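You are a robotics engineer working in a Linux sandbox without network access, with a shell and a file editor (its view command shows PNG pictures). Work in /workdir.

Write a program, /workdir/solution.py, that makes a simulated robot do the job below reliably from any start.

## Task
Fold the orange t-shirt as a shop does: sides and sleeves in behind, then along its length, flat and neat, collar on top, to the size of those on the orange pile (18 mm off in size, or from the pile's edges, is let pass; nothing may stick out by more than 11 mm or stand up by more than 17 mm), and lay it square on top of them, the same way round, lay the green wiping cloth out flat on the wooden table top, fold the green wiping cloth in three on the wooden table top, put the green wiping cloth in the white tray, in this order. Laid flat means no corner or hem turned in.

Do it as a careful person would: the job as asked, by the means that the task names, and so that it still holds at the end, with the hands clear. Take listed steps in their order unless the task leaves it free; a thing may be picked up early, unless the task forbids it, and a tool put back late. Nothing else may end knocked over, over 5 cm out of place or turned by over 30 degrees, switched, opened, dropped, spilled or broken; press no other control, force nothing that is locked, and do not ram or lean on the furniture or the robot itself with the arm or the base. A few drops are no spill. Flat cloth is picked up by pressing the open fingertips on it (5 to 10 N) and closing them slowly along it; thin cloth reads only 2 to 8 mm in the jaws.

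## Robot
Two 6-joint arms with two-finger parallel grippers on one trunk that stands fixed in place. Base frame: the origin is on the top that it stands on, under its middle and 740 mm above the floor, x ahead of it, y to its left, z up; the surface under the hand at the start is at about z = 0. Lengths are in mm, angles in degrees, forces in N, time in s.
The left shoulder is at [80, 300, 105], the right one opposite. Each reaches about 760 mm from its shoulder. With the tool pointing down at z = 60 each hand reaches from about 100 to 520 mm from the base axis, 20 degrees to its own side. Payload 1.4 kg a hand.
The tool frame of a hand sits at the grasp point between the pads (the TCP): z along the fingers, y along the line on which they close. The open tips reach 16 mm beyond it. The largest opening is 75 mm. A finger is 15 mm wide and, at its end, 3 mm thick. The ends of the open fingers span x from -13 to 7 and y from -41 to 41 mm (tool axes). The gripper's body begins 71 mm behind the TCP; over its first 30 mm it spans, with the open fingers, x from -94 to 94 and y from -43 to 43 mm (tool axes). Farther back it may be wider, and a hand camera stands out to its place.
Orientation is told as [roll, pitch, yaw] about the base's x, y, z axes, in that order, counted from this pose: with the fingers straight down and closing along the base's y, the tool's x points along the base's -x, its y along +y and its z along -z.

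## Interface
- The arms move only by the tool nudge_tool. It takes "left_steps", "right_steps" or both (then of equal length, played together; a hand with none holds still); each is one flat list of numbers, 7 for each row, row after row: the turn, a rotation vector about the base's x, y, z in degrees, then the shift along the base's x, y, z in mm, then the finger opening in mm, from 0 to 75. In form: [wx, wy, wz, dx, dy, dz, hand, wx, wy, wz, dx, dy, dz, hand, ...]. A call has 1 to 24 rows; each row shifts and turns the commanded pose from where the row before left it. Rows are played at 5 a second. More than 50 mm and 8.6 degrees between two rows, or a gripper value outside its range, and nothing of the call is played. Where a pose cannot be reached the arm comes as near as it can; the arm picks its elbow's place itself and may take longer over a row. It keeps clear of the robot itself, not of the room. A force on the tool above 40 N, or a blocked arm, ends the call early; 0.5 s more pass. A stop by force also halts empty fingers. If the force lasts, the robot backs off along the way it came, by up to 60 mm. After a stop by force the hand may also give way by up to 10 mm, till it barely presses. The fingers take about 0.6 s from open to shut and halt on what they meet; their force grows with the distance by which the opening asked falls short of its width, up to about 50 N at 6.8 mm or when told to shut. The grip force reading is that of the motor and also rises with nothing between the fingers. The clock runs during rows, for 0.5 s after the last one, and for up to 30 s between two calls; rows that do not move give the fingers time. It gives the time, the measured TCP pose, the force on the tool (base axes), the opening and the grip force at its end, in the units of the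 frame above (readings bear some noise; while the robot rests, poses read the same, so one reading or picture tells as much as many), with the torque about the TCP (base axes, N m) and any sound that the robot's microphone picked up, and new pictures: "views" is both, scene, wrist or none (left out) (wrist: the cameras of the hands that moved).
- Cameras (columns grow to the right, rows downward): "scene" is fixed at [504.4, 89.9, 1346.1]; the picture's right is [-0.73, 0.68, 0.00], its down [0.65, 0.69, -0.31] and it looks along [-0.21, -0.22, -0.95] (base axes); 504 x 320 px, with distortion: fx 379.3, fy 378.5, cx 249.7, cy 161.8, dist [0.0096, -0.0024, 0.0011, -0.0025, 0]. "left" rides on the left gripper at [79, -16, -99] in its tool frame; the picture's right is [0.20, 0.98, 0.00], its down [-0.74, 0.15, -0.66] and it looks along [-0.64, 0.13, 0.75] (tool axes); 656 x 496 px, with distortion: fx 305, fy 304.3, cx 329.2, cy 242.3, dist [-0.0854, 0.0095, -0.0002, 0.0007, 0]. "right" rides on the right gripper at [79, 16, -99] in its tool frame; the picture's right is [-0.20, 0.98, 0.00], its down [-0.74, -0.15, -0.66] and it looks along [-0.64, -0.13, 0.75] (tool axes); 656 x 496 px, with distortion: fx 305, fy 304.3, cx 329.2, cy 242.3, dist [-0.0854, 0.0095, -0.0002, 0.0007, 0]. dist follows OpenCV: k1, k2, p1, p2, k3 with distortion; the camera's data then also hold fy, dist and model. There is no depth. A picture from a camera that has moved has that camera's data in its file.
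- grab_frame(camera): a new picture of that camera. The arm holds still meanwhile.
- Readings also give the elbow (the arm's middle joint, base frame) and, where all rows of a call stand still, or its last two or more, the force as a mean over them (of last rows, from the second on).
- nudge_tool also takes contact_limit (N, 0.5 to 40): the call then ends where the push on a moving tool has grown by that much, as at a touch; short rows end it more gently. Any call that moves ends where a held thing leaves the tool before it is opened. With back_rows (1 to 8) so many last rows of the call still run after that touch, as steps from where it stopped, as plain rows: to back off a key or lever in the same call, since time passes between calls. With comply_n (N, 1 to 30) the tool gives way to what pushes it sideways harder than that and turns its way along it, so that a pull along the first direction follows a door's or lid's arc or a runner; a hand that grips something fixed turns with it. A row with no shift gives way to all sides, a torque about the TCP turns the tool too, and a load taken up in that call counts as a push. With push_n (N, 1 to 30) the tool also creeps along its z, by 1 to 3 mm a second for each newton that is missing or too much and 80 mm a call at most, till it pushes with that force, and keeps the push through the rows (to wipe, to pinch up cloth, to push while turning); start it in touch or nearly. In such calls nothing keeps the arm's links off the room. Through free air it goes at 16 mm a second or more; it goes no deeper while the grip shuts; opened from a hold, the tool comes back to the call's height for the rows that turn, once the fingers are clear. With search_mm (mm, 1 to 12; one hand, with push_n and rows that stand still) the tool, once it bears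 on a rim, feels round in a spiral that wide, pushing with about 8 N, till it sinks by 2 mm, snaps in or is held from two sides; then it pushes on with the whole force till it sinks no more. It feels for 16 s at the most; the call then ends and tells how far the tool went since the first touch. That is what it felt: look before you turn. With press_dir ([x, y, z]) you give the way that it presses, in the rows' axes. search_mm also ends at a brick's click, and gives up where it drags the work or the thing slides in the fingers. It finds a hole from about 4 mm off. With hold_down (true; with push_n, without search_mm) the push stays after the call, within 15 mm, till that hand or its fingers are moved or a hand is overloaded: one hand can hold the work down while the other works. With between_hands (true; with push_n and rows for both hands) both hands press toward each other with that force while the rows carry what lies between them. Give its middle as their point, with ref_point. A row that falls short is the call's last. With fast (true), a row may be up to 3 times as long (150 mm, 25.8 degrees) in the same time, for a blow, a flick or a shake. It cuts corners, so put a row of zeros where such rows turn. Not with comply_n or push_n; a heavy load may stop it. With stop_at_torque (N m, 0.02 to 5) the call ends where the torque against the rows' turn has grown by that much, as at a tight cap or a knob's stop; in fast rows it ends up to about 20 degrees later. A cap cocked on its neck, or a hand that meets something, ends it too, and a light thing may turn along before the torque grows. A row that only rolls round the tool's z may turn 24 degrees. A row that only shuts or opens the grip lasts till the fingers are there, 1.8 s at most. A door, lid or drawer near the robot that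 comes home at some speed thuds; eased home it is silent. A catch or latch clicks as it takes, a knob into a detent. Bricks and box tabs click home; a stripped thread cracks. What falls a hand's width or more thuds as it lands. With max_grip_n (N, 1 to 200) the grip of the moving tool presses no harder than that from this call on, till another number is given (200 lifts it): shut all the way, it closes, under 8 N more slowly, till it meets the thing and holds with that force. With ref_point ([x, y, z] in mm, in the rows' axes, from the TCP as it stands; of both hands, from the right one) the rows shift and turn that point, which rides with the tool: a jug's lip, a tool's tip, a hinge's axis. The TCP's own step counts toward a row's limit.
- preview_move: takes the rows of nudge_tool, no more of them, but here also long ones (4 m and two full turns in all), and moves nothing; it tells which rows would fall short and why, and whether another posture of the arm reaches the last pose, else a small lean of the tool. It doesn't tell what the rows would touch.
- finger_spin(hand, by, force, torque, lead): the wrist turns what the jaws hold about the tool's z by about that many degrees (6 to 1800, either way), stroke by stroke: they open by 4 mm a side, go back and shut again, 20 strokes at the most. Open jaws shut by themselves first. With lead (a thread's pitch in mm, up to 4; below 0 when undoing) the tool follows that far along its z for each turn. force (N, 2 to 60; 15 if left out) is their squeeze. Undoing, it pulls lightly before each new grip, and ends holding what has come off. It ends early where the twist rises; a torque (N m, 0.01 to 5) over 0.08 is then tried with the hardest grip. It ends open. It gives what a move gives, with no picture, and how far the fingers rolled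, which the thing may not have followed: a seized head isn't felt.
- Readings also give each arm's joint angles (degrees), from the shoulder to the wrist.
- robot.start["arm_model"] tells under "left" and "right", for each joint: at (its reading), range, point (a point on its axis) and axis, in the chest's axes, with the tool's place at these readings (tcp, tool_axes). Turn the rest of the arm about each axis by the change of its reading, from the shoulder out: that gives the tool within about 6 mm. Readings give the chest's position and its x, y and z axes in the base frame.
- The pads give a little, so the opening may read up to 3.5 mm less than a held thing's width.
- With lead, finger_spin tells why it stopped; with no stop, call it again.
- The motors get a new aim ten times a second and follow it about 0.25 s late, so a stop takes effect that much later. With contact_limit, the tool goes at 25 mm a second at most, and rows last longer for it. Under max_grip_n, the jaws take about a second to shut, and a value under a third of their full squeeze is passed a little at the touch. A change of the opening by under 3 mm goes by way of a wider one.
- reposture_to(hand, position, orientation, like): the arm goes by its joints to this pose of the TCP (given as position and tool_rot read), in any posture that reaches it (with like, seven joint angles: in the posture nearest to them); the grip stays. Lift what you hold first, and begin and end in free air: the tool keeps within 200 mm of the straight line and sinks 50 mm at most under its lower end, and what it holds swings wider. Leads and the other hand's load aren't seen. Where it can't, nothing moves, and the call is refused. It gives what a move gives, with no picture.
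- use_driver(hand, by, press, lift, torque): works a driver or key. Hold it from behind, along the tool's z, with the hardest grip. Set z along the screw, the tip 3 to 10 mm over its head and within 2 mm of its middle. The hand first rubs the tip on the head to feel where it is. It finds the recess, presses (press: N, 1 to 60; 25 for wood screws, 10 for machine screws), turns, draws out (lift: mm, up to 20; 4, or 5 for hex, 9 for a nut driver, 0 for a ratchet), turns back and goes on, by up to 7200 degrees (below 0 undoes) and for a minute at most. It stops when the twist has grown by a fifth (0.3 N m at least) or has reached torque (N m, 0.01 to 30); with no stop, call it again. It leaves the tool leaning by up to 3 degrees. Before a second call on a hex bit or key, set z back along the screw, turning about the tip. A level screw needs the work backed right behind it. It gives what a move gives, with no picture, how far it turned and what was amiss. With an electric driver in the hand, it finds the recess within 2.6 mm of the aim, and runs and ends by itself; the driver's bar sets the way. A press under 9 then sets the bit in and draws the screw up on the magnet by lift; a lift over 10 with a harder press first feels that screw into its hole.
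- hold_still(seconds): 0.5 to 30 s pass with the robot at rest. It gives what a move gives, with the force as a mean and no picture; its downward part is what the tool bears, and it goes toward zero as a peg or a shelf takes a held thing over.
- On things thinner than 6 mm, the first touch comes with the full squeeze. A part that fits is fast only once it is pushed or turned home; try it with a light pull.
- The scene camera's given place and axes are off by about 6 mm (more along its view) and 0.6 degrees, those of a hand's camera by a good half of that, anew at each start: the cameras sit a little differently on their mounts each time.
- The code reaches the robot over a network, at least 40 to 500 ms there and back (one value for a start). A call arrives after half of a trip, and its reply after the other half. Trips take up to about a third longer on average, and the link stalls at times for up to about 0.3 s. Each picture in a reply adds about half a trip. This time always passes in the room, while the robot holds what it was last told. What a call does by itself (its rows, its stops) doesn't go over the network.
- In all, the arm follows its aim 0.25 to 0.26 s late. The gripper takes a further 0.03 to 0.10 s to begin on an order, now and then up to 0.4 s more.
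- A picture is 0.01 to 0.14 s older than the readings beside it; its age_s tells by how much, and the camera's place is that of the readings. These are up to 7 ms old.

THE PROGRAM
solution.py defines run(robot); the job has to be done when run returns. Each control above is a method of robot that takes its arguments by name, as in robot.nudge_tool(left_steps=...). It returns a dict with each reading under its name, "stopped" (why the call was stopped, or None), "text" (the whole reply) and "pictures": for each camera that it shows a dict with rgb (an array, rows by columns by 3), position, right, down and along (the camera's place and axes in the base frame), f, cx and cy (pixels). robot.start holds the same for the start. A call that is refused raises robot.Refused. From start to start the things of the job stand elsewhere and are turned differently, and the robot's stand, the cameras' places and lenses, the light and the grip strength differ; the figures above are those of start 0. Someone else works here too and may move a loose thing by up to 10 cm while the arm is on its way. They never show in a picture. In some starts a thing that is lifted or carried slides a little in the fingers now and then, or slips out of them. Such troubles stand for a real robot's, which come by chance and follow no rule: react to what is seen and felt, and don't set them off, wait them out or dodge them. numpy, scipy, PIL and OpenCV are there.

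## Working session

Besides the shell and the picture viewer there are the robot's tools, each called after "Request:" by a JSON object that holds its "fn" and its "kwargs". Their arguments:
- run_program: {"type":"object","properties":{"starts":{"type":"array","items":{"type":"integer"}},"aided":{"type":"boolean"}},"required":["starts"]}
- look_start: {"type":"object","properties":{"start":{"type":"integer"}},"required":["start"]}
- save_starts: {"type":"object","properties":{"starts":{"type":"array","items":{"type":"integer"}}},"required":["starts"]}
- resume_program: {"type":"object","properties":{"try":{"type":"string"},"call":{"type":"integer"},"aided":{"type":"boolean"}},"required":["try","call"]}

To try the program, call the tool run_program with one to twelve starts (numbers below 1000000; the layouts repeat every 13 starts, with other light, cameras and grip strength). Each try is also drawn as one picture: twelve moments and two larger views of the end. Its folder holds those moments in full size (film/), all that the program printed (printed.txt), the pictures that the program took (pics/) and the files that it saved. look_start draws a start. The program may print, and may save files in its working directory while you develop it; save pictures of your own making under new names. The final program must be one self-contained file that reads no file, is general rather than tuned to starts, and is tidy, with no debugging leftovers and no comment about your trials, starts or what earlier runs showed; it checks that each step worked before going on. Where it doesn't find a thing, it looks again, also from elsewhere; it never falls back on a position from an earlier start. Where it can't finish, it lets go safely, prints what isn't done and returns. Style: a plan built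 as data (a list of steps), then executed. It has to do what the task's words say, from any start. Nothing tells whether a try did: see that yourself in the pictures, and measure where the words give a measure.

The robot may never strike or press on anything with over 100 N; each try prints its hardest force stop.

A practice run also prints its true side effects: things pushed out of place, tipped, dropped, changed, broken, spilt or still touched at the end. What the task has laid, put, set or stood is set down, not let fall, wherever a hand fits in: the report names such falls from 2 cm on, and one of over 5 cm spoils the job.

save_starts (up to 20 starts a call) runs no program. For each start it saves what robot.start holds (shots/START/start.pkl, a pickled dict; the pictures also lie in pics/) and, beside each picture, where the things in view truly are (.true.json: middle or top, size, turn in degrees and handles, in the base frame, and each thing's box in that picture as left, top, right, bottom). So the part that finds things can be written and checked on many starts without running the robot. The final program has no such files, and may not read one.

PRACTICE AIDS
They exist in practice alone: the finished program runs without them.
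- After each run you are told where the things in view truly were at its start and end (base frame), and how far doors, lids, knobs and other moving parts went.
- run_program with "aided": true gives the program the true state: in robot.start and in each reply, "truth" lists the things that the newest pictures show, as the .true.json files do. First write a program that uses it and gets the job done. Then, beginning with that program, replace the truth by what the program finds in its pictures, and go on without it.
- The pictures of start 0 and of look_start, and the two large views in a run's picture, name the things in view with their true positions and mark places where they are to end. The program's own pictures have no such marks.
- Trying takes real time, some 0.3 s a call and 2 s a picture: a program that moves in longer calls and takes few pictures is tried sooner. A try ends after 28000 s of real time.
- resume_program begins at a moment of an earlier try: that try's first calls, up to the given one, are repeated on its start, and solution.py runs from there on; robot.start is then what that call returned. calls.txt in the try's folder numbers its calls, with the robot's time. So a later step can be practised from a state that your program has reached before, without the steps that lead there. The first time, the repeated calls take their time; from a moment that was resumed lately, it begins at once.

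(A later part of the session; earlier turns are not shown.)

```bash
cd /workdir && cat src/f_shirt.py src/h_plan.py src/e15.py
```

```text
# --------------------------------------------------------------- the shirt

PILE_OUTLINE = ((122, 88), (100, 96), (50, 103), (-10, 107), (-75, 108), (-102, 98), (-120, 84))
PILE_TOP, PACKET_THICKNESS = 41.0, 24.0
STRIP_Z, PACKET_Z = 7.0, 10.0
HALF_WIDTH = 97.0
CUFF = Touch(outside=12, thickness=3, scoop=10)
SHOULDER = Touch(outside=10, thickness=6, scoop=15, force=5)
PACKET = Touch(outside=12, thickness=9, scoop=28, lead=2, least=2.5)


class Job:
    """What is known so far about the things on the table."""

    def __init__(self):
        self.pile = Block("orange", PILE_OUTLINE, 6.0, 33.0)
        self.shirt_at = self.axis = self.green_at = self.tray = None
        self.stacked, self.failed_lays = False, 0


def find_shirt(rig, job, level):
    """The shirt's patch on the table map; the pile is found along with it."""
    pile = job.pile

    def shirt_in(picture):
        eye = picture.position
        above = eye[:2] + (TABLE.points().reshape(-1, 2) - eye[:2]) * (eye[2] - pile.level) / (eye[2] - level)
        clear = pile.pose is None or pile.distance(above, eye, pile.pose).reshape(TABLE.shape) > 5
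        found = picture.patches("orange", level, 100000 if job.shirt_at is None else 30000, clear)
        near = [patch for patch in found if job.shirt_at is None or np.linalg.norm(patch.centre - job.shirt_at) < 200]
        return near[0] if near else None

    def pile_in(picture):
        inside = picture.mapped(picture.score["orange"] > 0, pile.level) & (shirt.field > 12)
        before = pile.pose
        if pile.search(inside, picture.mapped(picture.wood, pile.level) & ~inside, np.arange(-42, 43, 3)) < 0.25:
            pile.pose = before
            return None
        align(pile, [Sighting(picture, "orange")])
        return pile

    shirt = seek(rig, shirt_in, "the shirt")
    job.shirt_at = shirt.centre
    rig.obstacles[seek(rig, pile_in, "the pile")] = PILE_TOP
    return shirt


def find_axis(rig, job, sign):
    """The shirt, and its axis: from its symmetry while it is spread, later from its folded left edge if that has moved."""
    shirt = find_shirt(rig, job, CLOTH_Z)
    axis, misfit = shirt_frame(shirt) if sign > 0 else (job.axis, 0)
    if sign < 0:
        top = axis.local(shirt.outline)[:, 0].min()
        offset, slope = fit_line([(u, side_of(shirt, axis, top + u, 1) - HALF_WIDTH - 4) for u in np.linspace(70, 440, 12)])
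        if max(abs(top), abs(offset), abs(offset + 480 * slope)) > 22:
            axis = Frame(axis.place(top, offset), axis.heading + math.degrees(slope))
    if job.axis is None or misfit < 3.5 and (sign < 0 or cuff_of(shirt, axis, sign)):
        job.axis = axis
    return shirt, job.axis


def side_is_in(rig, job, sign):
    shirt, axis = find_axis(rig, job, sign)
    log("side", sign, axis.origin, round(axis.heading, 1), profile(shirt, axis))  #dev
    return (axis.local(shirt.outline)[:, 1] * sign).max() < HALF_WIDTH + 26


def fold_edge(rig, line, sign):
    """Offset and slope of a side fold's edge from its line, outward; None if the arm hides too much of it."""
    picture = rig.look("scene")
    local = line.local(picture.on_level(picture.edge_pixels("orange"), STRIP_Z)) * [1, sign]
    local = local[(local[:, 0] > 60) & (local[:, 0] < 470) & (np.abs(local[:, 1] - 8) < 38)]
    if len(local) < 18 or np.ptp(local[:, 0]) < 160:
        return None
    offset, slope = fit_line(local)
    return offset + 2, slope


def fold_side(rig, job, sign, drop):
    """Takes a sleeve by its cuff, or else what sticks out most, and lays it over in a low arc, which draws the side along."""
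    (shirt, axis), side, short = find_axis(rig, job, sign), "right", 18.0
    cuff, normal = cuff_of(shirt, axis, sign), axis.heading + 90 * sign
    edge = np.mean(cuff, axis=0) if cuff else shirt.outermost(normal)
    if cuff:
        normal = heading_of(cuff[1] - cuff[0]) + 90 * sign
    grip = Grip(edge, normal, 28, wrap(normal + 90, 180), CUFF)
    pinch(rig, shirt, {side: grip})

    line = Frame(axis.place(0, sign * HALF_WIDTH), axis.heading)
    u, v = line.local(grip.jaws)
    start, z = grip.pose.tip[:2], grip.pose.tip[2]
    end, inward = rig.offsets.to_arm(side, line.place(u, -sign * max(sign * v - short, 20))), -sign * line.axes[1]
    heading = wrap(2 * line.heading - grip.heading)

    def pose(xy, height, share=1.0):
        tool = tool_axes(grip.heading + wrap(heading - grip.heading) * share, 0, sign * 25 * min(1, 1.5 * share))
        return rig.tilted(side, xy, z + height, tool, 0)

    carry(rig, {side: [pose(start + (end - start) * ease(t), 10 + (drop - 3) * t + 0.38 * abs(v) * math.sin(math.pi * t), ease(t))
                       for t in np.linspace(0.1, 1, 10)]})
    for gain in (0.8, 1.0):
        edge = fold_edge(rig, line, sign)
        log("fold edge", edge)  #dev
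        if edge is None:
            end = end + inward * short * (gain < 1)
            break
        offset, slope = edge
        end = end + inward * np.clip(2 * gain * (offset + slope * u), -4, 45) - line.axes[0] * np.clip(1.6 * slope * abs(v), -20, 20)
        carry(rig, {side: [pose(end, drop + 7 * (gain < 1))]}, speed=80)
    rig.move({side: [pose(end, drop)]}, speed=80)
    let_go(rig, {side: heading - 90 * sign}, 20, 55)


def find_strip(rig, job):
    """The shirt with both sides in, its length and its width. The job's axis then runs from its collar to its hem."""
    strip = find_shirt(rig, job, STRIP_Z)
    frame, length, width = box_frame(strip, job.axis.heading)
    check(length > 420 and width < 2 * HALF_WIDTH + 45, "the shirt does not lie in a strip")
    job.axis = Frame(frame.place(-length / 2, 0), frame.heading)
    return strip, length, width


def strip_reach(rig, axis, length, width):
    """How near a strip's shoulder lies to the right arm, and how far its hem from the left one."""
    return (np.linalg.norm(axis.place(42, -width / 2 + 10) - rig.arms["right"].base[:2]),
            np.linalg.norm(axis.place(length - 45, width / 2 - 10) - rig.arms["left"].base[:2]))


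def strip_in_reach(rig, job):
    strip, length, width = find_strip(rig, job)
    near, far = strip_reach(rig, job.axis, length, width)
    log("strip", job.axis.origin, round(job.axis.heading, 1), round(length), round(width), "near", round(near), "far", round(far), profile(strip, job.axis))  #dev
    return near > 187 and far < 690


def swing_strip(rig, job):
    """Slides the hem end of the strip to the left, as far as the pile lets it, till both hands reach both of its ends."""
    _, length, width = find_strip(rig, job)
    pivot, pile = job.axis.place(0.15 * length, 0), job.pile
    for heading in np.arange(0, 24.0):
        goal = Frame(pivot - 0.15 * length * along(heading), heading)
        while strip_reach(rig, goal, length, width)[0] < 208:
            goal = Frame(goal.place(3, 0), heading)
        edge = np.array([goal.place(u, width / 2) for u in np.linspace(0, length, 12)])
        if pile.distance(edge, at_height(pile.pose, 1000), pile.pose).min() < 45 or strip_reach(rig, goal, length, width)[1] < 645:
            break
    start, end = (frame.place(0.75 * length, width / 2 - 25) for frame in (job.axis, goal))
    heading, way = rig.arms["right"].outward((start + end) / 2), end - start + 11 * unit(end - start)
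    slide(rig, "right", [(start + way * t, heading + (goal.heading - job.axis.heading) * t) for t in np.linspace(0, 1, 6)], 120)
    job.shirt_at = goal.place(length / 2, 0)


def hem_ahead(rig, side, frame, u, v):
    """How far beyond u a hand's camera sees the hem, by that hand's own readings; None if it does not see it."""
    sighting = sight(rig, side, "orange")
    local = (frame.local(sighting.cast(STRIP_Z)[0] - sighting.shift) - [u, v]) * [1, HANDED[side]]
    near = local[(np.abs(local[:, 0]) < 30) & (local[:, 1] > -70) & (local[:, 1] < 8), 0]
    return float(np.median(near)) if len(near) >= 25 else None


def fold_length(rig, job, spin=75.0, bite=20, beyond=-2.0, back=30, wider=4.0, release=(30, 30)):
    """Both hands take the shoulders and lay them on the hem."""
    strip, length, _ = find_strip(rig, job)
    frame = job.axis
    grips = {side: CornerGrip(strip, frame, 0, side, back, bite, SHOULDER._replace(lead=2.0 * (side == "left"))) for side in SIDES}
    for grip in grips.values():
        grip.view, grip.within = np.zeros(2), 260.0
    pinch(rig, strip, grips)
    local = {side: frame.local(grip.jaws) for side, grip in grips.items()}
    middle = (side_of(strip, frame, length - 40, 1) - side_of(strip, frame, length - 40, -1)) / 2
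    log("jaws", local, middle)  #dev
    hems = {side: rig.offsets.to_arm(side, frame.place(length, middle / 2 + local[side][1] + sign * wider)) for side, sign in HANDED.items()}

    def pose(side, t):
        start, end = grips[side].pose.tip, hems[side] + (beyond - local[side][0]) * frame.axes[0]
        z = start[2] + 10 + 16 * t + 80 * max(math.sin(math.pi * t), 0) ** 0.7
        lean = 30 * min(1, 4 * t) * (1 if side == "right" else min(1, 2.5 * (1 - t)))
        tool = held_tool(side, frame.heading, HANDED[side] * spin * min(1, 2 * t), lean)
        return rig.tilted(side, start[:2] + (end - start[:2]) * ease(t), z, tool, 0)

    carry(rig, {side: [pose(side, t) for t in np.linspace(0, 0.74, 11)[1:]] for side in SIDES}, speed=190)
    seen = {side: hem_ahead(rig, side, frame, *frame.local(hems[side])) for side in SIDES}
    log("hem", seen)  #dev
    known = [gap for gap in seen.values() if gap is not None] or [0.0]
    for side, gap in seen.items():
        hems[side] += (np.mean(known) if gap is None else gap) * frame.axes[0]
    carry(rig, {side: [pose(side, t) for t in np.linspace(0.74, 1, 5)[1:]] for side in SIDES}, speed=150)
    settle(rig, {side: pose(side, 1) for side in SIDES})
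    let_go(rig, {"left": frame.heading, "right": frame.heading - 45}, *release)
    [wrist(rig, s, "landed") for s in SIDES]  #dev
    job.shirt_at = frame.place(0.75 * length, 0)


def find_packet(rig, job):
    """The shirt folded in half, its middle with the heading from fold to collar, its length and its width."""
    packet = find_shirt(rig, job, PACKET_Z).hull()
    frame, length, width = box_frame(packet, job.axis.heading)
    log("packet", frame.origin, round(frame.heading, 1), round(length), round(width), round(packet.area / length / width, 2))  #dev
    check(abs(length - job.pile.length) < 45 and abs(width - job.pile.width) < 40, "the shirt is not folded to the pile's size")
    return packet, frame, length, width


def is_halved(rig, job):
    return bool(find_packet(rig, job))


def is_turned(rig, job):
    return abs(wrap(find_packet(rig, job)[1].heading - 190)) < 28


def turn_round(rig, job, inside=28, final=384.0):
    """Presses on the packet's fold and tows it through a half circle, so that its collar end comes to face the robot."""
    (_, frame, length, _), radius = find_packet(rig, job), 170.0
    first = 180 + wrap(frame.heading - 90) + 90
    axle, goal = frame.place(inside + radius - length / 2, 0), np.array([378.0, min(-205.0, job.pile.pose[1] - 340)])
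    course = heading_of(goal - axle) % 360
    if first > 240 or np.linalg.norm(goal - axle) < 60:
        course = first
    stations = [(axle, a) for a in np.linspace(first, course, 3)]
    stations += [(axle + (goal - axle) * t, course) for t in np.linspace(0.2, 1, 5)]
    stations += [(goal, a) for a in np.linspace(course, final, 14)[1:]]
    try:
        slide(rig, "right", [(centre + radius * along(a), a - 268) for centre, a in stations], 200)
    finally:
        hand = rig.read("right")
        job.axis = Frame(hand.tip[:2], heading_of(hand.tool[:, 1]) - 10)
        job.shirt_at = job.axis.place(90, 0)


def stack(rig, job, skews=(10, -30), back=46, bite=25, pitch=0.0, drag=26, drop=14, tension=6, release=(30, 25), pats=False):
    """Both hands lift the packet by its shoulders and hem, and draw it out on the pile."""
    packet, frame, length, width = find_packet(rig, job)
    frame = Frame(frame.origin, frame.heading + 180)
    berth = Berth(job.pile, PILE_TOP, PILE_TOP + PACKET_THICKNESS / 2)
    berth.survey(rig, -95, (100, -75))
    grips = {side: CornerGrip(packet, frame, -length / 2, side, back, bite, PACKET, skew) for side, skew in zip(SIDES, skews)}
    pinch(rig, packet, grips, False)
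    hand_over(rig, grips, frame, length, berth, drag, drop, pitch, tension)
    let_go(rig, {side: grip.normal - frame.heading + job.pile.frame.heading for side, grip in grips.items()}, *release)
    job.stacked, rig.obstacles[job.pile] = True, PILE_TOP + 40
    inspect_pile(rig, job)  #dev
    if pats:
        rig.obstacles[job.pile] = PILE_TOP + 20
        rig.park({"right": -40})
        for spots in (((-70, 85), (-70, -85)), ((100, -70), (100, 0), (100, 70))):
            pat(rig, "left", [berth.pose(rig, "left", u, v, 10, tool_axes(0)).shifted(0, 24) for u, v in spots])
            snap(rig, "patted")  #dev
        rig.obstacles[job.pile] = PILE_TOP + 40
        inspect_pile(rig, job)  #dev


def is_stacked(rig, job):
    """Whether the shirt was laid on the pile, and nothing orange lies beside that."""
    if not job.stacked:
        return False
    pile = Block("orange", PILE_OUTLINE, 6.0, PILE_TOP + 0.7 * PACKET_THICKNESS)

    def spread(picture):
        found = [patch for patch in picture.patches("orange", pile.level, 3000) if np.linalg.norm(patch.centre - job.pile.pose[:2]) < 600]
        return max((pile.distance(patch.outline, picture.position, job.pile.pose).max() for patch in found), default=None)

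    beyond = seek(rig, spread, "the pile")
    log("beyond the pile", round(beyond))  #dev
    return beyond < 40


# ---------------------------------------------------------------- the plan

class Step(NamedTuple):
    """What is to be reached, how, how to see that it is, and whether the next step can undo it."""

    aim: str
    act: Callable
    done: Callable
    tries: int = 3
    fragile: bool = False


PLAN = [
    Step("fold the shirt's left side in", partial(fold_side, sign=1, drop=15), partial(side_is_in, sign=1)),
    Step("fold the shirt's right side in", partial(fold_side, sign=-1, drop=22), partial(side_is_in, sign=-1)),
    Step("bring the shirt within reach of both hands", swing_strip, strip_in_reach, 4, True),
    Step("fold the shirt along its length", fold_length, is_halved),
    Step("turn the shirt the same way round as the pile", turn_round, is_turned),
    Step("lay the shirt on the pile", stack, is_stacked),
    Step("lay the green cloth out flat", lay_flat, partial(lies_in_thirds, thirds=3), 12, True),
    Step("fold the green cloth in three", fold_in_three, partial(lies_in_thirds, thirds=1), 4, True),
    Step("put the green cloth in the tray", into_tray, is_in_tray, 4),
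]


def holds(step, rig, job):
    try:
        return step.done(rig, job)
    except Setback as trouble:
        log("not done:", step.aim, trouble)  #dev
        return False


def execute(plan, rig, job):
    """Works through the steps, going back to one that has come undone. Gives those that are not done."""
    index, tries = 0, [0] * len(plan)
    while index < len(plan):
        step = plan[index]
        if holds(step, rig, job):
            index += 1
        elif index and plan[index - 1].fragile and not holds(plan[index - 1], rig, job):
            index -= 1
        elif tries[index] == step.tries:
            break
        else:
            tries[index] += 1
            log("STEP", step.aim, "call", rig.robot.n, "t", rig.reply["clock"])  #dev
            try:
                step.act(rig, job)
            except (Setback, rig.robot.Refused) as trouble:
                print(f"Setback in the step '{step.aim}': {trouble}")
                log("SETBACK", trouble)  #dev
                put_down(rig)
    return plan[index:]


def run(robot):
    rig = Rig(robot)
    left_over = execute(PLAN, rig, Job())
    put_down(rig)
    rig.park()
    print("Not done: " + "; ".join(step.aim for step in left_over) if left_over else "All steps are done.")

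def run(robot):
    global SEE
    rig=begin(robot); n=which(robot); job=Job(); BUDGET[0]=1500; random.seed(n+100)
    V={0:dict(pats=True),2:dict(),4:dict(skews=(30,-30),back=52,pats=True),5:dict(skews=(0,-15)),10:dict(skews=(20,-45),back=40,bite=30)}
    W={3:{},6:dict(roll=45,drop=10),9:dict(roll=20,pitch=25),1:dict(fold_roll=45),7:dict(arc=60),11:dict(drag=80)}
    if n in V:
        plan=vary(PLAN,'stack',**V[n]); log('VARIANT',V[n]); plan[5]=plan[5]._replace(act=seeing(plan[5].act),tries=1)
        left=execute(plan[:6],rig,job); log('LEFT',[s.aim for s in left],'wall',round(time.time()-rig.robot.t0)); put_down(rig)
        if left and not job.stacked: return
    else:
        find_shirt(rig,job,3); dump(rig)
        try: Berth(job.pile,PILE_TOP,PILE_TOP+12).survey(rig,-95,(100,-75))
        except Setback as e: log('SETBACK',e)
    plan=PLAN[6:]; plan[1]=plan[1]._replace(act=seeing(plan[1].act)); plan[2]=plan[2]._replace(act=seeing(plan[2].act))
    greens(rig,job,plan,[W.get(n,{})])
```

```bash
cd /workdir && cat src/g_green.py
```

```text
# --------------------------------------------------------- the green cloth

CLOTH_LONG, CLOTH_SHORT = 378.0, 247.0
CLOTH_AREA = CLOTH_LONG * CLOTH_SHORT
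MAT = Frame((446.0, -244.0), 12.0)
MAT_NEAR = -187.0
TRAY_OUTLINE = ((90, 155), (-90, 155))
TRAY_RIM = 25.0
THIN = Touch(outside=6, thickness=1.5, scoop=8, pin=2, force=7, least=1.4)
THIRDS = Touch(outside=12, thickness=3.5, scoop=14, force=7, lead=1.5, least=2.0)
G.update(margin=21.0, drop=12.0, opening=24.0, slide=25.0, roll=35.0, pitch=45.0, speed=260.0, drag=55.0, fold_drop=14.0, arc=85.0, fold_roll=25.0)


class Tip:
    """A convex point of an outline; `square` says from 0 to 1 how much it looks like one of the cloth's own corners."""

    def __init__(self, xy, normal, angle=90.0, square=1.0):
        self.xy, self.normal, self.angle, self.square = xy, normal, angle, square


def tips_of(patch):
    ring = ndimage.gaussian_filter1d(patch.outline, 1.2, axis=0, mode="wrap")
    run = np.r_[0, np.cumsum(np.linalg.norm(np.diff(ring, axis=0), axis=1))]

    def at(offset):
        return np.column_stack([np.interp(run + offset, run, ring[:, k], period=run[-1] + 2) for k in (0, 1)])

    def angle(a, b):
        return np.degrees(np.arccos(np.clip((a * b).sum(1) / np.linalg.norm(a, axis=1) / np.linalg.norm(b, axis=1), -1, 1)))

    near, wide = angle(at(22) - ring, at(-22) - ring), angle(at(50) - at(10), at(-50) - at(-10))
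    sharp = np.where(patch.distance((at(22) + at(-22)) / 2) < 0, near, 180)
    middle = (at(40) + at(-40)) / 2
    tips = []
    for k in np.nonzero((sharp < 145) & (sharp == ndimage.minimum_filter1d(sharp, 25, mode="wrap")))[0]:
        square = math.exp(-(max(wide[k] - 92, 0) / 20) ** 2 - (max(85 - wide[k], 0) / 50) ** 2 - (max(near[k] - 106, 0) / 10) ** 2)
        tips.append(Tip(ring[k], heading_of(ring[k] - middle[k]), near[k], square))
    return tips


def green_in(picture):
    found = picture.patches("green", CLOTH_Z, 4000)
    return found[0] if found else None


def find_green(rig, job):
    """Looks at the green cloth with the right arm swung away from it."""
    def parking():
        return PARKED_AHEAD if job.green_at is None or job.green_at[1] < -470 else PARKED

    for _ in range(2):
        used = parking()
        cloth = seek(rig, green_in, "the green cloth", used)
        job.green_at = cloth.centre
        if parking() is used:
            break
    return cloth


def tip_grips(rig, side, cloth, tip, layers=1, line=None):
    """The pinches on a tip that the arm can make, as (cost, grip, the arm's skeleton), cheapest first.

    `line` is the heading from the right hand to the left one; pinches that close across it are preferred.
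    """
    arm, found = rig.arms[side], []
    radial, touch = arm.outward(tip.xy), THIN._replace(thickness=THIN.thickness * layers)
    if side == "left" and np.linalg.norm(tip.xy - rig.arms["right"].base[:2]) < 150:
        return found
    for heading in radial + np.arange(-110.0, 111, 10):
        skew = wrap(heading + 90 - tip.normal, 180)
        grip = TipGrip(cloth, tip.xy, tip.normal, tip.normal + skew, heading, touch, G["margin"])
        grip.layers = layers  #dev
        if grip.edge is None:
            break
        jaws = rig.offsets.to_arm(side, grip.jaws)
        if np.linalg.norm(jaws - arm.base[:2]) < 140 + 50 * max(math.cos(math.radians(heading - radial)), 0):
            continue
        (lean, _), room = pinching_tilt(rig, side, grip)
        if room > 5:
            cost = 0.6 * abs(skew) if line is None else 0.3 * abs(skew) + 0.6 * min(abs(wrap(heading - line - 180)), 110)
            cost += 0.7 * lean + 0.6 * max(abs(skew) - 50, 0) + 0.05 * abs(heading - radial)
            found.append((cost, grip, rig.skeleton(side, Pose(at_height(jaws, 20), tool_axes(heading, lean)))))
    return sorted(found, key=lambda choice: choice[0])


def pair_grips(choices):
    """The cheapest of both hands' choices that keep the arms apart; None if there are none."""
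    for left, right in sorted(((a, b) for a in choices["left"] for b in choices["right"]), key=lambda pair: pair[0][0] + pair[1][0]):
        if spatial.distance.cdist(left[2], right[2]).min() > 125:
            return {"left": left[1], "right": right[1]}
    return None


class Edge:
    """The line between two tips of the cloth, with how much it looks like one of the cloth's own edges that the hands can take."""

    def __init__(self, cloth, left, right):
        self.cloth, self.tips = cloth, {"left": left, "right": right}
        self.line, span = heading_of(left.xy - right.xy), np.linalg.norm(left.xy - right.xy)
        ahead = Frame(right.xy, self.line - 90).local(cloth.outline)[:, 0]
        self.leads = ahead.max() < -ahead.min()
        overhang, hollow = min(ahead.max(), -ahead.min()), cloth.distance(np.linspace(left.xy, right.xy, 9)[2:-1]).max()
        short, long = (math.exp(-((span - side + 10) / 28) ** 2) for side in (CLOTH_SHORT, CLOTH_LONG))
        self.neat = not self.leads and min(left.square, right.square, short) > 0.5 and cloth.area > 0.7 * CLOTH_AREA
        slant = wrap(self.line - 90 - MAT.heading)
        self.worth = left.square + right.square + max(short, 0.7 * long) - overhang / 60 - hollow / 60 - abs(slant) / 400 + 0.4 * self.neat
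        if not (-108 < slant < 68 and 150 < span < 400):
            self.worth = -math.inf

    def grips(self, rig, side):
        return tip_grips(rig, side, self.cloth, self.tips[side], 1 + (self.tips[side].square < 0.3), self.line)


def best_edge(rig, cloth, held=None):
    """The most promising edge and the grips on its ends, one of which the left hand may hold already; else None."""
    tips = tips_of(cloth)
    lefts = [Tip(held.jaws + 18 * along(held.normal), held.normal)] if held else tips
    for edge in sorted((Edge(cloth, a, b) for a in lefts for b in tips if a is not b), key=lambda edge: -edge.worth)[:5]:
        if edge.worth > 0.7:
            left = [(0, held, rig.skeleton("left", rig.aim["left"]))] if held else edge.grips(rig, "left")
            grips = left and pair_grips({"left": left, "right": edge.grips(rig, "right")})
            log("pair", [(t.xy.round().tolist(), round(t.square, 2)) for t in edge.tips.values()], round(edge.worth, 2), "neat", edge.neat, "leads", edge.leads, bool(grips))  #dev
            if grips:
                return edge, grips
    return None


def lay_by_two(rig, grips, way, flips):
    """Lifts the cloth between both hands, draws it taut, and lays it out along the mat, away from the robot or, with way -1, toward it.

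    Where the cloth `flips` over, or the fingers cannot lean with it, they turn till they close across it.
    """
    starts = {side: rig.aim[side].tip[:2] for side in SIDES}
    across, centre = starts["left"] - starts["right"], (starts["left"] + starts["right"]) / 2
    slant, width = wrap(heading_of(across) - 90 - MAT.heading), min(np.linalg.norm(across) - 12, 385)
    spins, headings = {}, {}
    for side, grip in grips.items():
        relative = wrap(grip.heading - MAT.heading - slant)
        spins[side] = (90 * np.sign(relative - 8) - relative) * (flips or way < 0) - slant
        grip.heading = rig.arms[side].outward(starts[side]) + wrap(grip.heading - rig.arms[side].outward(starts[side]))
    log("lay", way, "flips", flips, "slant", round(slant), {s: (round(g.heading), round(spins[s])) for s, g in grips.items()})  #dev

    def poses(centre, z, width, pitch, share=1.0):
        frame, goals = Frame(centre, MAT.heading + slant * (1 - share)), {}
        for side, sign in HANDED.items():
            xy = frame.place(0, sign * width / 2)
            radial = rig.arms[side].outward(xy)
            headings[side] = np.clip(grips[side].heading + spins[side] * share, radial - 102, radial + 102)
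            room = max(np.linalg.norm(xy - rig.arms[side].base[:2]) - 130, 0) / 3.5 if side == "right" or way < 0 else max(xy[0] - 190, 0) / 2.5
            tool = pitched(tool_axes(headings[side]), frame.heading - 35 * sign * (way < 0), min(pitch, room))
            goals[side] = rig.tilted(side, xy, z, tool, 0)
        return goals

    def follow(rows, speed):
        carry(rig, {side: [row[side] for row in rows] for side in SIDES}, speed=speed)

    def course(width):
        """How far the cloth hangs down from hands that far apart, and where they begin and end to lay it."""
        depth = float(np.interp(width, (265, 305), (CLOTH_LONG - 15, CLOTH_SHORT - 15)))
        ends = (MAT_NEAR - 50, depth - 143) if way > 0 else (MAT_NEAR + 15 + depth + G["drag"], MAT_NEAR + 15)
        return depth, *(rig.offsets.to_arm("right", MAT.place(u, 114 - width / 2)) for u in ends)

    pitch = G["pitch"] if way > 0 else G["roll"]
    depth, first, last = course(width)
    follow([poses(centre + (first - centre) * ease(t), 25 + depth * min(1, 1.4 * t) ** 0.8, width, pitch * t, ease(t))
            for t in np.linspace(0, 1, 9)[1:]], 320)
    for _ in range(10):
        width += 16
        follow([poses(course(width)[1], depth + 25, width, pitch)], 150)
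        reached = np.linalg.norm(rig.read("left").tip - rig.read("right").tip)
        log("taut", round(width), round(reached))  #dev
        if width - reached > 19 or reached > 370:
            break
    width = min(width, reached + 8)
    depth, first, last = course(width)
    floor = G["drop"] + rig.contact("left", last)
    heights = np.interp(np.linspace(0, 1, 11), (0, 0.3, 1), (depth + 20, depth - 45, floor))
    follow([poses(first + (last - first) * t, z, width, pitch) for t, z in zip(np.linspace(0, 1, 11), heights)], G["speed"])
    snap(rig, "laid") if SEE else None; [wrist(rig, s, "glaid") for s in SIDES if SEE and way < 0]  #dev
    for side, grip in grips.items():
        grip.heading, grip.normal = headings[side], MAT.heading + 90 * HANDED[side]
        grip.edge = rig.read(side).tip[:2] + rig.offsets.at(side, last)[0] + grip.bite * along(grip.normal)


def trail(rig, grip):
    """The right hand hangs the cloth from its grip and trails it over the table. Gives the cloth, its tail end and their length."""
    length = math.hypot(CLOTH_LONG, CLOTH_SHORT)
    first, last = np.array([325.0, 20.0]), np.array([285.0, -560.0])
    carry(rig, {"right": [rig.pose("right", grip.pose.tip[:2], 120, grip.heading, 0)]}, speed=300)
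    stop = rig.travel({"right": rig.pose("right", (grip.pose.tip[:2] + [420, -220]) / 2, length - 60, None, 0)})
    stop = stop or rig.travel({"right": rig.pose("right", first, length, None, 0)})
    check(stop is None, stop)
    carry(rig, {"right": [rig.pose("right", first + (last - first) * t, 16 + (length - 16) * (1 - t) ** 1.1, None, 0)
                          for t in np.linspace(0, 1, 9)[1:]]}, speed=320)
    grip.heading = rig.arms["right"].outward(last)
    grip.normal = grip.heading - 90
    kite = green_in(rig.look("scene"))
    check(kite is not None, "the trailed cloth is not in sight")
    head = rig.read("right").tip[:2] + rig.offsets.at("right", last)[0]
    end = kite.outline[np.argmax(np.linalg.norm(kite.outline - head, axis=1))]
    behind = kite.points[np.linalg.norm(kite.points - end, axis=1) < 55].mean(axis=0)
    log("tail", end, round(np.linalg.norm(end - head)))  #dev
    return kite, Tip(end, heading_of(end - behind)), np.linalg.norm(end - head)


def take_heap(rig, cloth):
    """The right hand takes the sharpest tip of a heap, or else its middle."""
    choices = [(tip, *options[0]) for tip in tips_of(cloth) if tip.xy[1] > -700
               for options in [tip_grips(rig, "right", cloth, tip, 3)] if options]
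    if choices:
        grip = min(choices, key=lambda c: c[0].angle - 0.25 * np.linalg.norm(c[0].xy - cloth.centre) + 0.1 * c[1])[2]
        close_on(rig, cloth, {"right": grip}, False)
        if rig.read("right").opening > THIN.least:
            return grip
        let_go(rig, {"right": grip.normal}, 22, 8)
    middle = cloth.points[np.argmin(cloth.distance(cloth.points))]
    heading = rig.arms["right"].outward(middle)
    grip = TipGrip(cloth, middle, heading + 90, heading + 90, heading, THIN, 60)
    pinch(rig, cloth, {"right": grip}, False)
    return grip


def open_up(rig, cloth):
    """Gets hold of the ends of an edge.

    The tail of the trailed cloth is a corner; trailed from there, its tail is the opposite corner. Laid out from both of
    these, the cloth shows its other two.
    """
    grip = take_heap(rig, cloth)
    for enough in (385, 360, 330, 0):
        kite, tail, length = trail(rig, grip)
        side = "left" if length > enough and tip_grips(rig, "left", kite, tail, 2) else "right"
        options = tip_grips(rig, side, kite, tail, 2)
        check(options, "the green cloth's tail is out of reach")
        if side == "right":
            let_go(rig, {"right": -90})
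            grip = options[0][1]
        pinch(rig, kite, {side: options[0][1]}, False)
        if side == "left":
            break
    check(side == "left", "the left hand cannot reach the green cloth's tail")
    held = options[0][1]
    lay_by_two(rig, {"left": held, "right": grip}, 1, False)
    let_go(rig, {"right": -90}, 40, 10)
    rig.park({"right": PARKED["right"]})
    cloth = green_in(rig.look("scene"))
    found = cloth and best_edge(rig, cloth, held)
    check(found, "the green cloth shows no corner next to the one in the hand")
    pinch(rig, cloth, {"right": found[1]["right"]}, False)
    return found


def lay_flat(rig, job):
    """Hangs the cloth from the ends of an edge and draws it out on the mat.

    Laid away from the robot, its near corners come out whole; laid toward the robot from these, all of them do.
    """
    cloth = find_green(rig, job)
    log("green", cloth.centre, round(cloth.area / CLOTH_AREA, 2), [(t.xy.round().tolist(), round(t.angle), round(t.square, 2)) for t in tips_of(cloth)])  #dev
    found = best_edge(rig, cloth) if cloth.area > 0.4 * CLOTH_AREA and job.failed_lays % 3 < 2 else None
    job.green_at, job.failed_lays = MAT.origin, job.failed_lays + 1
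    if found:
        pinch(rig, cloth, found[1], False)
    edge, grips = found or open_up(rig, cloth)
    way = -1 if edge.neat else 1
    lay_by_two(rig, grips, way, not edge.leads and not edge.neat)
    let_go(rig, {side: MAT.heading + sign * (50 if way > 0 else 150) for side, sign in HANDED.items()}, G["opening"], G["slide"])
    job.failed_lays = 0


def lies_in_thirds(rig, job, thirds):
    """Whether the cloth lies on the mat as an oblong of its full width and so many thirds of its length, with whole corners."""
    cloth = find_green(rig, job)
    frame, length, width = box_frame(cloth, MAT.heading)
    gaps = cloth.distance([frame.place(u * length / 2, v * width / 2) for u in (-1, 1) for v in (-1, 1)])
    near, aside = MAT.local(frame.place(-length / 2, 0))
    log("thirds", thirds, round(near), round(aside), round(frame.heading), round(length), round(width), round(cloth.area / length / width, 3), gaps)  #dev
    slack = 11 if thirds == 3 else 22
    return (abs(length - CLOTH_LONG * thirds / 3) < slack + 3 and abs(width - CLOTH_SHORT) < slack + 2 and gaps.max() < slack
            and cloth.area > (1 - slack / 200) * length * width
            and abs(near - MAT_NEAR - 30) < 65 and abs(aside) < 60 and abs(frame.heading - MAT.heading) < 20)


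def fold_in_three(rig, job):
    """Both hands take the side edges a third from the far end and lay them on the near end; the far third trails on top."""
    cloth = find_green(rig, job)
    frame, length, width = box_frame(cloth, MAT.heading)

    def effort(side, grip):
        (lean, _), room = pinching_tilt(rig, side, grip)
        return lean + 0.5 * abs(grip.heading - frame.heading) + 100 * (room <= 5)

    grips = {side: min((SideGrip(cloth, frame, length / 6, side, G["margin"] + 4, THIN, skew) for skew in range(0, -41, -8)),
                       key=partial(effort, side)) for side in SIDES}
    pinch(rig, cloth, grips)
    ends = {side: rig.offsets.to_arm(side, frame.place(frame.local(grip.jaws)[0] - 2 * length / 3 + 9, frame.local(grip.jaws)[1] + 4 * HANDED[side]))
            for side, grip in grips.items()}

    def pose(side, t):
        xy = grips[side].pose.tip[:2] + (ends[side] - grips[side].pose.tip[:2]) * ease(t) + 4 * math.sin(math.pi * t) * HANDED[side] * frame.axes[1]
        z = rig.contact(side, xy) + 8 + (G["fold_drop"] - 8) * t + G["arc"] * math.sin(math.pi * t)
        return rig.tilted(side, xy, z, held_tool(side, frame.heading, grips[side].heading - frame.heading, 10 + (G["fold_roll"] - 10) * t), 0)

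    carry(rig, {side: [pose(side, t) for t in np.linspace(0, 1, 13)[1:]] for side in SIDES}, speed=150)
    settle(rig, {side: pose(side, 1) for side in SIDES})
    [wrist(rig, s, "flaid") for s in SIDES]  #dev
    let_go(rig, {side: frame.heading + 90 * sign for side, sign in HANDED.items()}, 22, 25)
    [wrist(rig, s, "ffreed") for s in SIDES]  #dev


def find_tray(rig):
    tray, xy = Block("white", TRAY_OUTLINE, 0.0, TRAY_RIM), TABLE.points()
    within = (xy[..., 0] > 90) & (xy[..., 1] < 440) & (np.linalg.norm(xy - rig.arms["left"].base[:2], axis=2) < 600)

    def tray_in(picture):
        white = picture.mapped(picture.score["white"] > 0, 20)
        if tray.search(white & within, picture.mapped(picture.wood, 20) & ~white, np.arange(-44, 45, 4)) < 0.35:
            return None
        align(tray, [Sighting(picture, "white")])
        return tray

    return seek(rig, tray_in, "the tray")


def into_tray(rig, job):
    """Both hands lift the folded cloth by its near corners and draw it out in the tray."""
    job.tray, cloth = find_tray(rig), find_green(rig, job)
    frame, length, _ = box_frame(cloth, MAT.heading)
    berth = Berth(job.tray, 4.0, TRAY_RIM + 4)
    berth.survey(rig, 60, (125, -125))
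    grips = {side: CornerGrip(cloth, frame, -length / 2, side, 26, 22, THIRDS) for side in SIDES}
    pinch(rig, cloth, grips, False)
    hand_over(rig, grips, frame, length, berth, 12, 14, pitch=28)
    let_go(rig, {side: job.tray.frame.heading + 90 * sign for side, sign in HANDED.items()}, 22, 8)
    inspect_tray(rig, job)  #dev


def is_in_tray(rig, job):
    """Whether the green cloth lies wholly inside the tray's rim, about as large as when it was folded."""
    if job.tray is None:
        return False
    cloth = seek(rig, green_in, "the green cloth", PARKED_RIGHT)
    beyond = (np.abs(job.tray.frame.local(cloth.outline)) - [job.tray.length / 2, job.tray.width / 2]).max()
    log("beyond the tray", round(beyond), round(3 * cloth.area / CLOTH_AREA, 2))  #dev
    return beyond < 8 and cloth.area < 0.45 * CLOTH_AREA
```

```bash
cd /workdir && sed -n 55,125p src/e_hand.py; cat src/dev.py
```

```text
    force: float = 6.0
    lead: float = 0.0
    least: float = HELD


class Grip:
    """A pinch: the inner finger rests `bite` inside an edge point, and the outer one comes to it against `normal`."""

    def __init__(self, edge, normal, bite, heading, touch):
        self.edge, self.normal, self.bite, self.heading, self.touch = np.array(edge), normal, bite, heading, touch
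        self.planned, self.view, self.within = self.edge, np.zeros(2), 260.0
        self.pose = self.shift = None

    @property
    def span(self):
        return min(self.bite + self.touch.outside, 74)

    @property
    def jaws(self):
        """Where the jaws meet, on the map."""
        return self.edge - self.bite * along(self.normal)

    def deepen(self):
        self.bite += 4

    def locate(self, sighting, patch):
        """The edge point as a close look shows it, if it does."""
        return edge_near(sighting.cast(patch.level)[0], self.edge, self.normal)


class SideGrip(Grip):
    """A grip on the edge of an oblong that lies on that hand's side; the hand is turned by `skew` from the oblong's heading."""

    def __init__(self, patch, frame, u, side, bite, touch, skew=0.0):
        sign = HANDED[side]
        self.outward = frame.heading + 90 * sign
        super().__init__(frame.place(u, sign * side_of(patch, frame, u, sign)), self.outward + skew, bite, frame.heading + skew, touch)

    def locate(self, sighting, patch):
        return edge_near(sighting.cast(patch.level)[0], self.edge, self.outward)


class CornerGrip(SideGrip):
    """A side grip that lies `back` from the oblong's near end, which is at u; the hand looks at it from nearer that end."""

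    def __init__(self, patch, frame, u, side, back, bite, touch, skew=0.0):
        super().__init__(patch, frame, u + max(back, 45), side, bite, touch, skew)
        self.ahead, self.back = frame.axes[0], back
        self.planned = self.edge = self.edge - max(45 - back, 0) * self.ahead
        self.view, self.within = -max(back - 25, 0) * self.ahead, 160.0

    def locate(self, sighting, patch):
        points = sighting.cast(patch.level)[0]
        edge = edge_near(points, self.edge + 12 * self.ahead, self.outward)
        if edge is None:
            return None
        end = edge_near(points, edge - 24 * along(self.outward) - (self.back + 12) * self.ahead, heading_of(-self.ahead))
        return edge + (-12 if end is None else (end - edge) @ self.ahead + self.back) * self.ahead


class TipGrip(Grip):
    """A grip on a tip that points toward `pointing`: the inner finger rests as near it as leaves `margin` of cloth all round."""

    def __init__(self, patch, xy, pointing, normal, heading, touch, margin):
        super().__init__(xy, normal, 0.0, heading, touch)
        self.tip, self.pointing, self.margin = xy, pointing, margin
        self.edge = self.place_on(patch)

    def deepen(self):
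        self.margin += 3



# ---- development helpers
import pickle, time, os
from PIL import Image
class Spy:
    def __init__(self, robot):
        self._r=robot; self.start=robot.start; self.Refused=robot.Refused; self.log=[]; self.rig=None; self.t0=time.time(); self.n=0
    def __getattr__(self,name):
        f=getattr(self._r,name)
        def g(**kw):
            if PHASE[0]=='green' and time.time()-self.t0>BUDGET[0]: raise TimeUp()
            t=time.time(); r=f(**kw); self.n+=1
            e={k:v for k,v in r.items() if k not in ('pictures',)}
            e['name']=name; e['kw']=kw; e['wall']=time.time()-t; e['n']=self.n
            e['pictures']={c:{k:v for k,v in p.items() if k!='rgb'} for c,p in r.get('pictures',{}).items()}
            if self.rig: e['aim']={s:(p.tip.copy(),p.tool.copy(),p.opening) for s,p in self.rig.aim.items()}
            self.log.append(e); pickle.dump(self.log,open('log.pkl','wb'))
            return r
        return g
LOG=open('log.txt','a')
def log(*a): print(*a,file=LOG,flush=True)
def begin(robot):
    np.set_printoptions(precision=1,suppress=True,linewidth=200)
    spy=Spy(robot); rig=Rig(spy); spy.rig=rig
    if robot.start['clock']>0:
        for s in SIDES:
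            if robot.start[s+'_gripper_force']>10: rig.aim[s].opening=0.0
    return rig
def show(rig,tag,sides=SIDES):
    out=f"{rig.robot.n:3d} {tag:8s} t={rig.reply['clock']:.1f}"
    for s in sides:
        m=rig.read(s); a=rig.aim[s]
        out+=f" |{s[0]} {m.tip} err{m.tip-a.tip} rot{turn_between(a.tool,m.tool)} F{np.array(rig.reply[s+'_force'])} w{rig.reply[s+'_grip_width']}"
    log(out,rig.reply['stopped'] or '',*[l for l in rig.reply['text'].splitlines() if 'out of reach' in l])
def truth(rig,name='orange t-shirt'):
    for t in rig.reply.get('truth',[]):
        if t['name']==name: return t
TOP=Grid((-50,760),(450,-760)[::-1],1.5)
def snap(rig,tag,cam='scene',z=2):
    return rig.look(cam)
def save_top(rig,c,tag,z=2):
    Image.fromarray(TOP.draw(c,c.rgb,z,cv2.INTER_CUBIC)).save(f'top_{rig.robot.n:03d}_{tag}.png')

def which(robot):
    import glob
    p=robot.start['pictures']['scene']['position']
    return int(min(CAMS,key=lambda k:np.linalg.norm(np.array(CAMS[k])-p)))
CAMS={0: [504.4, 89.9, 1346.1], 1: [657.8, 113.0, 1298.2], 2: [538.9, 39.7, 1346.7], 3: [221.1, 33.4, 1367.3], 4: [371.0, 203.2, 1333.9], 5: [231.8, 300.6, 1301.3], 6: [-83.5, 68.6, 1317.0], 7: [182.2, 162.7, 1345.7], 8: [295.8, 113.9, 1351.2], 9: [238.7, -38.4, 1376.9], 10: [242.8, -23.6, 1384.8], 11: [586.4, 89.8, 1326.5], 12: [473.3, -31.8, 1370.1], 13: [461.3, 89.8, 1353.7], 14: [414.0, 115.2, 1352.2], 15: [185.5, 184.8, 1338.6], 16: [258.2, -22.1, 1375.0], 17: [376.7, 205.4, 1329.9], 18: [323.6, 127.8, 1357.2], 19: [261.7, 149.4, 1353.6], 20: [201.1, 102.3, 1362.0], 21: [164.5, 70.5, 1359.2], 22: [216.5, 106.3, 1353.1], 23: [347.6, 185.0, 1341.0], 24: [416.5, 158.6, 1342.9], 25: [482.9, 178.9, 1326.6], 26: [125.7, 239.5, 1317.8], 27: [359.0, 260.8, 1313.8], 28: [257.8, 142.1, 1353.8],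 29: [18.8, 227.9, 1297.1], 30: [507.2, 139.2, 1332.9], 31: [293.5, 139.6, 1355.1], 32: [393.2, 206.7, 1331.2], 33: [217.7, 83.1, 1367.0], 34: [246.1, 135.0, 1347.4], 35: [255.8, 132.2, 1347.1], 36: [252.5, 170.5, 1347.2], 37: [257.2, -9.7, 1384.2], 38: [331.2, 185.3, 1342.0], 39: [373.1, 159.1, 1347.9]}

def wrist(rig,side,tag):
    c=rig.look(side); Image.fromarray(c.rgb).save(f'w_{rig.robot.n:03d}_{tag}.png'); return c
def report(rig,c):
    save_top(rig,c,'s',3)
    for name in (['orange t-shirt'] if PHASE[0]=='shirt' else ['green wiping cloth']):
        T=truth(rig,name)
        if T: log('TRUTH',rig.robot.n,rig.reply['clock'],{k:v for k,v in T.items() if k in('centre','top_z','own_corners','neck','lies_open')})
PHASE=['shirt']; SEE=False; BUDGET=[1e9]
class TimeUp(Exception): pass
def inspect_pile(rig,job):
    F=job.pile.frame; [wrist(rig,s,'freed') for s in SIDES]
    rig.park({'right':-40})
    rig.travel({'left':rig.pose('left',F.place(-60,0),230,None,75,lean=30)}); c=wrist(rig,'left','piletop')
    rig.travel({'left':rig.pose('left',F.place(-170,60),100,None,75,lean=30)})
    rig.travel({'left':Pose(at_height(F.place(-130,30),120),tool_axes(-10,55),75)}); wrist(rig,'left','pilenear')
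    rig.travel({'right':rig.pose('right',F.place(-40,-200),120,60,75)})
    rig.travel({'right':rig.tilted('right',F.place(-20,-170),30,tool_axes(70,30),75)}); wrist(rig,'right','pileside')
    rig.travel({'right':rig.pose('right',F.place(-60,-250),120,40,75)})
def inspect_tray(rig,job):
    rig.park({'right':-40}); rig.travel({'left':rig.pose('left',job.tray.frame.place(30,0),170,-10,75,lean=20)}); wrist(rig,'left','tray')
def profile(P,F,us=(40,100,170,250,330,410,465)):
    return [[int(round(side_of(P,F,u,sg))) for u in us] for sg in (1,-1)]
def clearance(p): return (p.tcp+HULL@p.tool.T)[:,2].min()
def dump(rig):
    s='right'; A=rig.pose(s,(420,-250),3,0,60)
    rig.travel({s:A.shifted(30*UP)}); rig.move({s:[rig.pressing(s,A,6),rig.pressing(s,A.shifted(.1*UP,0),6)]},grip_speed=80)
    rig.travel({s:rig.pose(s,(560,-250),380,None,0)}); rig.travel({s:rig.pose(s,(800,-290),230,None,0)}); rig.move({s:[rig.aim[s].shifted(UP,60)]},grip_speed=200)
    rig.travel({s:rig.pose(s,(500,-300),200,None,60)})
def untray(rig,job):
    s='left'; A=rig.pose(s,rig.offsets.to_arm(s,job.tray.frame.place(20,-40)),8,0,60)
    rig.travel({s:A.shifted(60*UP)}); rig.move({s:[rig.pressing(s,A,6),rig.pressing(s,A.shifted(.1*UP,0),6)]},grip_speed=80)
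    rig.travel({s:rig.pose(s,A.tip[:2]+[40,0],330,None,0)}); rig.travel({s:rig.pose(s,(330,-200),300,None,0)}); rig.move({s:[rig.pose(s,(330,-200),40,None,0)]})
    let_go(rig,{s:90}); job.tray=None; job.green_at=MAT.origin
def vary(plan,name,**kw):
    return [s._replace(act=partial(s.act,**kw)) if getattr(s.act,'func',s.act).__name__==name else s for s in plan]
def seeing(act):
    def f(*a,**k):
        global SEE
        SEE=True
        try: return act(*a,**k)
        finally: SEE=False
    f.__name__=getattr(act,'func',act).__name__; return f
def greens(rig,job,plan,variants=({},)):
    PHASE[0]='green'; base=dict(G)
    try:
        for k in range(20):
            G.update(base); G.update(variants[k%len(variants)]); log('ROUND',k,variants[k%len(variants)])
            left=execute(plan,rig,job); log('LEFT',[s.aim for s in left],'wall',round(time.time()-rig.robot.t0)); put_down(rig)
            if os.path.exists('/tmp/mock/log.txt') and os.getcwd()=='/tmp/mock': break
            if job.tray is not None: untray(rig,job)
    except TimeUp: log('TIMEUP')

import random
FAM={'F0':(19,dict(outside=10,thickness=1.5,pin=0,lead=2.5)),'F1':(23,dict(outside=3,thickness=3,pin=5.5,lead=0)),
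     'F2':(21,dict(outside=6,thickness=1,pin=2,lead=0)),'F3':(31,dict(outside=10,thickness=2,pin=0,lead=1.5))}
def shuffle(grip,patch):
    if patch.colour!='green' or isinstance(grip,CornerGrip) or not FAM: return
    k=random.choice(sorted(FAM)); m,kw=FAM[k]; kw=dict(kw,force=random.choice((7,10))); L=getattr(grip,'layers',1)
    kw['thickness']+=1.5*(L-1); grip.touch=THIN._replace(**kw); grip.kind=f"KIND {k} {kw['force']} {L}"
    if isinstance(grip,TipGrip):
        if grip.margin<50: grip.margin=m
    else: grip.bite=m+4
```

```bash
cd /workdir && sed -n 1,165p src/a_kin.py
```

```text
import copy
import math
from functools import partial
from typing import Callable, NamedTuple

import cv2
import numpy as np
from scipy import ndimage, optimize, spatial
from scipy.spatial.transform import Rotation

SIDES = ("left", "right")
UP = np.array([0.0, 0.0, 1.0])


# ---------------------------------------------------------------- geometry

def unit(v):
    v = np.asarray(v, float)
    return v / max(np.linalg.norm(v), 1e-9)


def heading_of(v):
    return math.degrees(math.atan2(v[1], v[0]))


def along(heading):
    return np.array([math.cos(math.radians(heading)), math.sin(math.radians(heading))])


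def wrap(angle, period=360.0):
    return (angle + period / 2) % period - period / 2


def at_height(xy, z):
    return np.array([xy[0], xy[1], z], float)


def turn(axis, degrees):
    return Rotation.from_rotvec(unit(axis) * math.radians(degrees)).as_matrix()


def turn_between(a, b):
    """Rotation vector in degrees that takes the axes a to the axes b."""
    return Rotation.from_matrix(b @ a.T).as_rotvec(degrees=True)


FINGERS_DOWN = np.diag([-1.0, 1.0, -1.0])


def tool_axes(heading, lean=0.0, roll=0.0):
    """Fingers down, closing across `heading`; the tips lean toward it, and roll toward its left."""
    return turn(UP, heading) @ turn([1, 0, 0], roll) @ turn([0, 1, 0], -lean) @ FINGERS_DOWN


# -------------------------------------------------------------- kinematics

TIP = np.array([-3.0, 0.0, 16.0])


class Arm:
    """Closed-form model of one arm. Poses are those of the point between the fingertips."""

    JOINTS = (0, 1, 3, 4, 5, 6)
    STIFFNESS = np.array([80.0, 80.0, 80.0, 10.0, 10.0, 10.0])

    def __init__(self, side, start):
        model = start["arm_model"][side]
        points = np.array(model["point"]) + np.array(start["chest position"])
        axes = np.array(model["tool_axes"]).T
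        self.mirror = np.diag([1.0, -1.0 if side == "left" else 1.0, 1.0])
        self.base = np.array([points[0][0], points[0][1], points[1][2]])
        self.offset = np.linalg.norm(points[1][:2] - points[0][:2])
        self.upper = np.linalg.norm(points[3] - points[1])
        self.fore = np.linalg.norm(points[4] - points[3])
        fore = points[4] - points[3]
        self.crook = model["at"][1] + model["at"][3] - math.degrees(math.atan2(np.hypot(*fore[:2]), fore[2]))
        wrist = points[6] + axes[:, 2] * ((points[5] - points[6]) @ axes[:, 2])
        self.link = np.linalg.norm(wrist - points[4])
        tcp = np.array(model["tcp"]) + np.array(start["chest position"])
        self.hand = axes.T @ (tcp - wrist) * [1, 0, 1] + TIP
        self.limits = np.array([model["range"][j] for j in self.JOINTS], float)

    def frames(self, q):
        """Points on the six joint axes, the axes, the tip and the tool's axes."""
        a1, a2, a3, a4, a5, a6 = np.radians(q)
        out = np.array([math.cos(a1), math.sin(a1), 0.0])
        across = np.array([-math.sin(a1), math.cos(a1), 0.0])
        ray = lambda angle: math.sin(angle) * out + math.cos(angle) * UP
        shoulder = self.offset * out
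        elbow = shoulder + self.upper * ray(a2)
        knuckle = elbow + self.fore * ray(a2 + a3 - math.radians(self.crook))
        wrist = knuckle + self.link * ray(a2 + a3 + a4)
        z = math.sin(a5) * ray(a2 + a3 + a4) + math.cos(a5) * across
        hinge = ray(a2 + a3 + a4 + math.pi / 2)
        x = math.cos(a6) * hinge + math.sin(a6) * np.cross(z, hinge)
        m = self.mirror
        tool = np.column_stack([m @ x, np.cross(m @ z, m @ x), m @ z])
        points = np.array([0 * UP, shoulder, elbow, knuckle, wrist, wrist]) @ m + self.base
        axes = np.array([UP, across, across, across, hinge, z]) @ m * m[1, 1]
        return points, axes, points[4] + tool @ self.hand, tool

    def solve(self, tip, tool):
        """Joint angles for a pose, and the margin (degrees, or mm of stretch) that the first five joints have left."""
        m = self.mirror
        wrist = m @ (tip - tool @ self.hand - self.base)
        x, z = m @ tool[:, 0], m @ tool[:, 2]
        a1 = math.atan2(wrist[1], wrist[0])
        out = np.array([math.cos(a1), math.sin(a1), 0.0])
        across = np.array([-math.sin(a1), math.cos(a1), 0.0])
        pitch = math.atan2(z @ out, z[2]) % (2 * math.pi)
        a5 = math.acos(np.clip(z @ across, -1, 1))
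        hinge = math.cos(pitch) * out - math.sin(pitch) * UP
        a6 = math.atan2(x @ np.cross(z, hinge), x @ hinge)
        r = wrist @ out - self.link * math.sin(pitch) - self.offset
        h = wrist[2] - self.link * math.cos(pitch)
        span = math.hypot(r, h)
        bend = math.acos(np.clip((span ** 2 - self.upper ** 2 - self.fore ** 2) / (2 * self.upper * self.fore), -1, 1))
        a2 = math.atan2(r, h) - math.atan2(self.fore * math.sin(bend), self.upper + self.fore * math.cos(bend))
        a3 = bend + math.radians(self.crook)
        q = np.degrees([a1, a2, a3, pitch - a2 - a3, a5, a6])
        room = np.minimum(q - self.limits[:, 0], self.limits[:, 1] - q)
        return q, min(room[:5].min(), self.upper + self.fore - span)

    def jacobian(self, q):
        points, axes, tip, _ = self.frames(q)
        return np.vstack([np.cross(axes, tip - points).T / 1000, axes.T])

    def pushing(self, tip, tool, force):
        """The pose to command so that the soft joints, held at the given pose, push with `force`."""
        q, _ = self.solve(tip, tool)
        torque = self.jacobian(q)[:3].T @ force
        return self.frames(q + np.degrees(torque / self.STIFFNESS))[2:]

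    def easy_lean(self, tip, heading, roll=0.0, least=0.0, most=90.0, margin=8.0):
        """The smallest lean from `least` on at which the pose is reached with a margin, else the best one."""
        leans = np.arange(least, most + 0.1, 2.0)
        margins = np.array([self.solve(tip, tool_axes(heading, lean, roll))[1] for lean in leans])
        return leans[np.argmax(np.minimum(margins, margin))]

    def eased(self, tip, tool, margin=6.0):
        """The tool's axes, tilted away from the shoulder no more than the arm needs to get there."""
        hand, ray, best, most = unit(tool @ self.hand), unit(tip - self.base), tool, -math.inf
        for tilt in np.arange(0, math.degrees(math.acos(min(hand @ ray, 1))) + 1, 1.5):
            tilted = turn(np.cross(hand, ray), tilt) @ tool
            if tilt and (tip - tilted @ self.hand - self.base)[:2] @ unit(ray[:2]) < 60:
                break
            room = self.solve(tip, tilted)[1]
            if room >= margin:
                return tilted
            if room > most:
                best, most = tilted, room
        return best

    def nearest(self, tip, tool, margin=2.5):
        """The pose itself if it is within reach, else one close to it that is."""
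        tool = self.eased(tip, tool, margin)
        q, room = self.solve(tip, tool)
        low, high = self.limits[:, 0] + margin, self.limits[:, 1] - margin
        if room >= margin and low[5] <= q[5] <= high[5]:
            return tip, tool
        low[2] = self.crook + 11
        return self.frames(np.clip(q, low, high))[2:]

    def outward(self, point):
        return heading_of(np.asarray(point)[:2] - self.base[:2])
```

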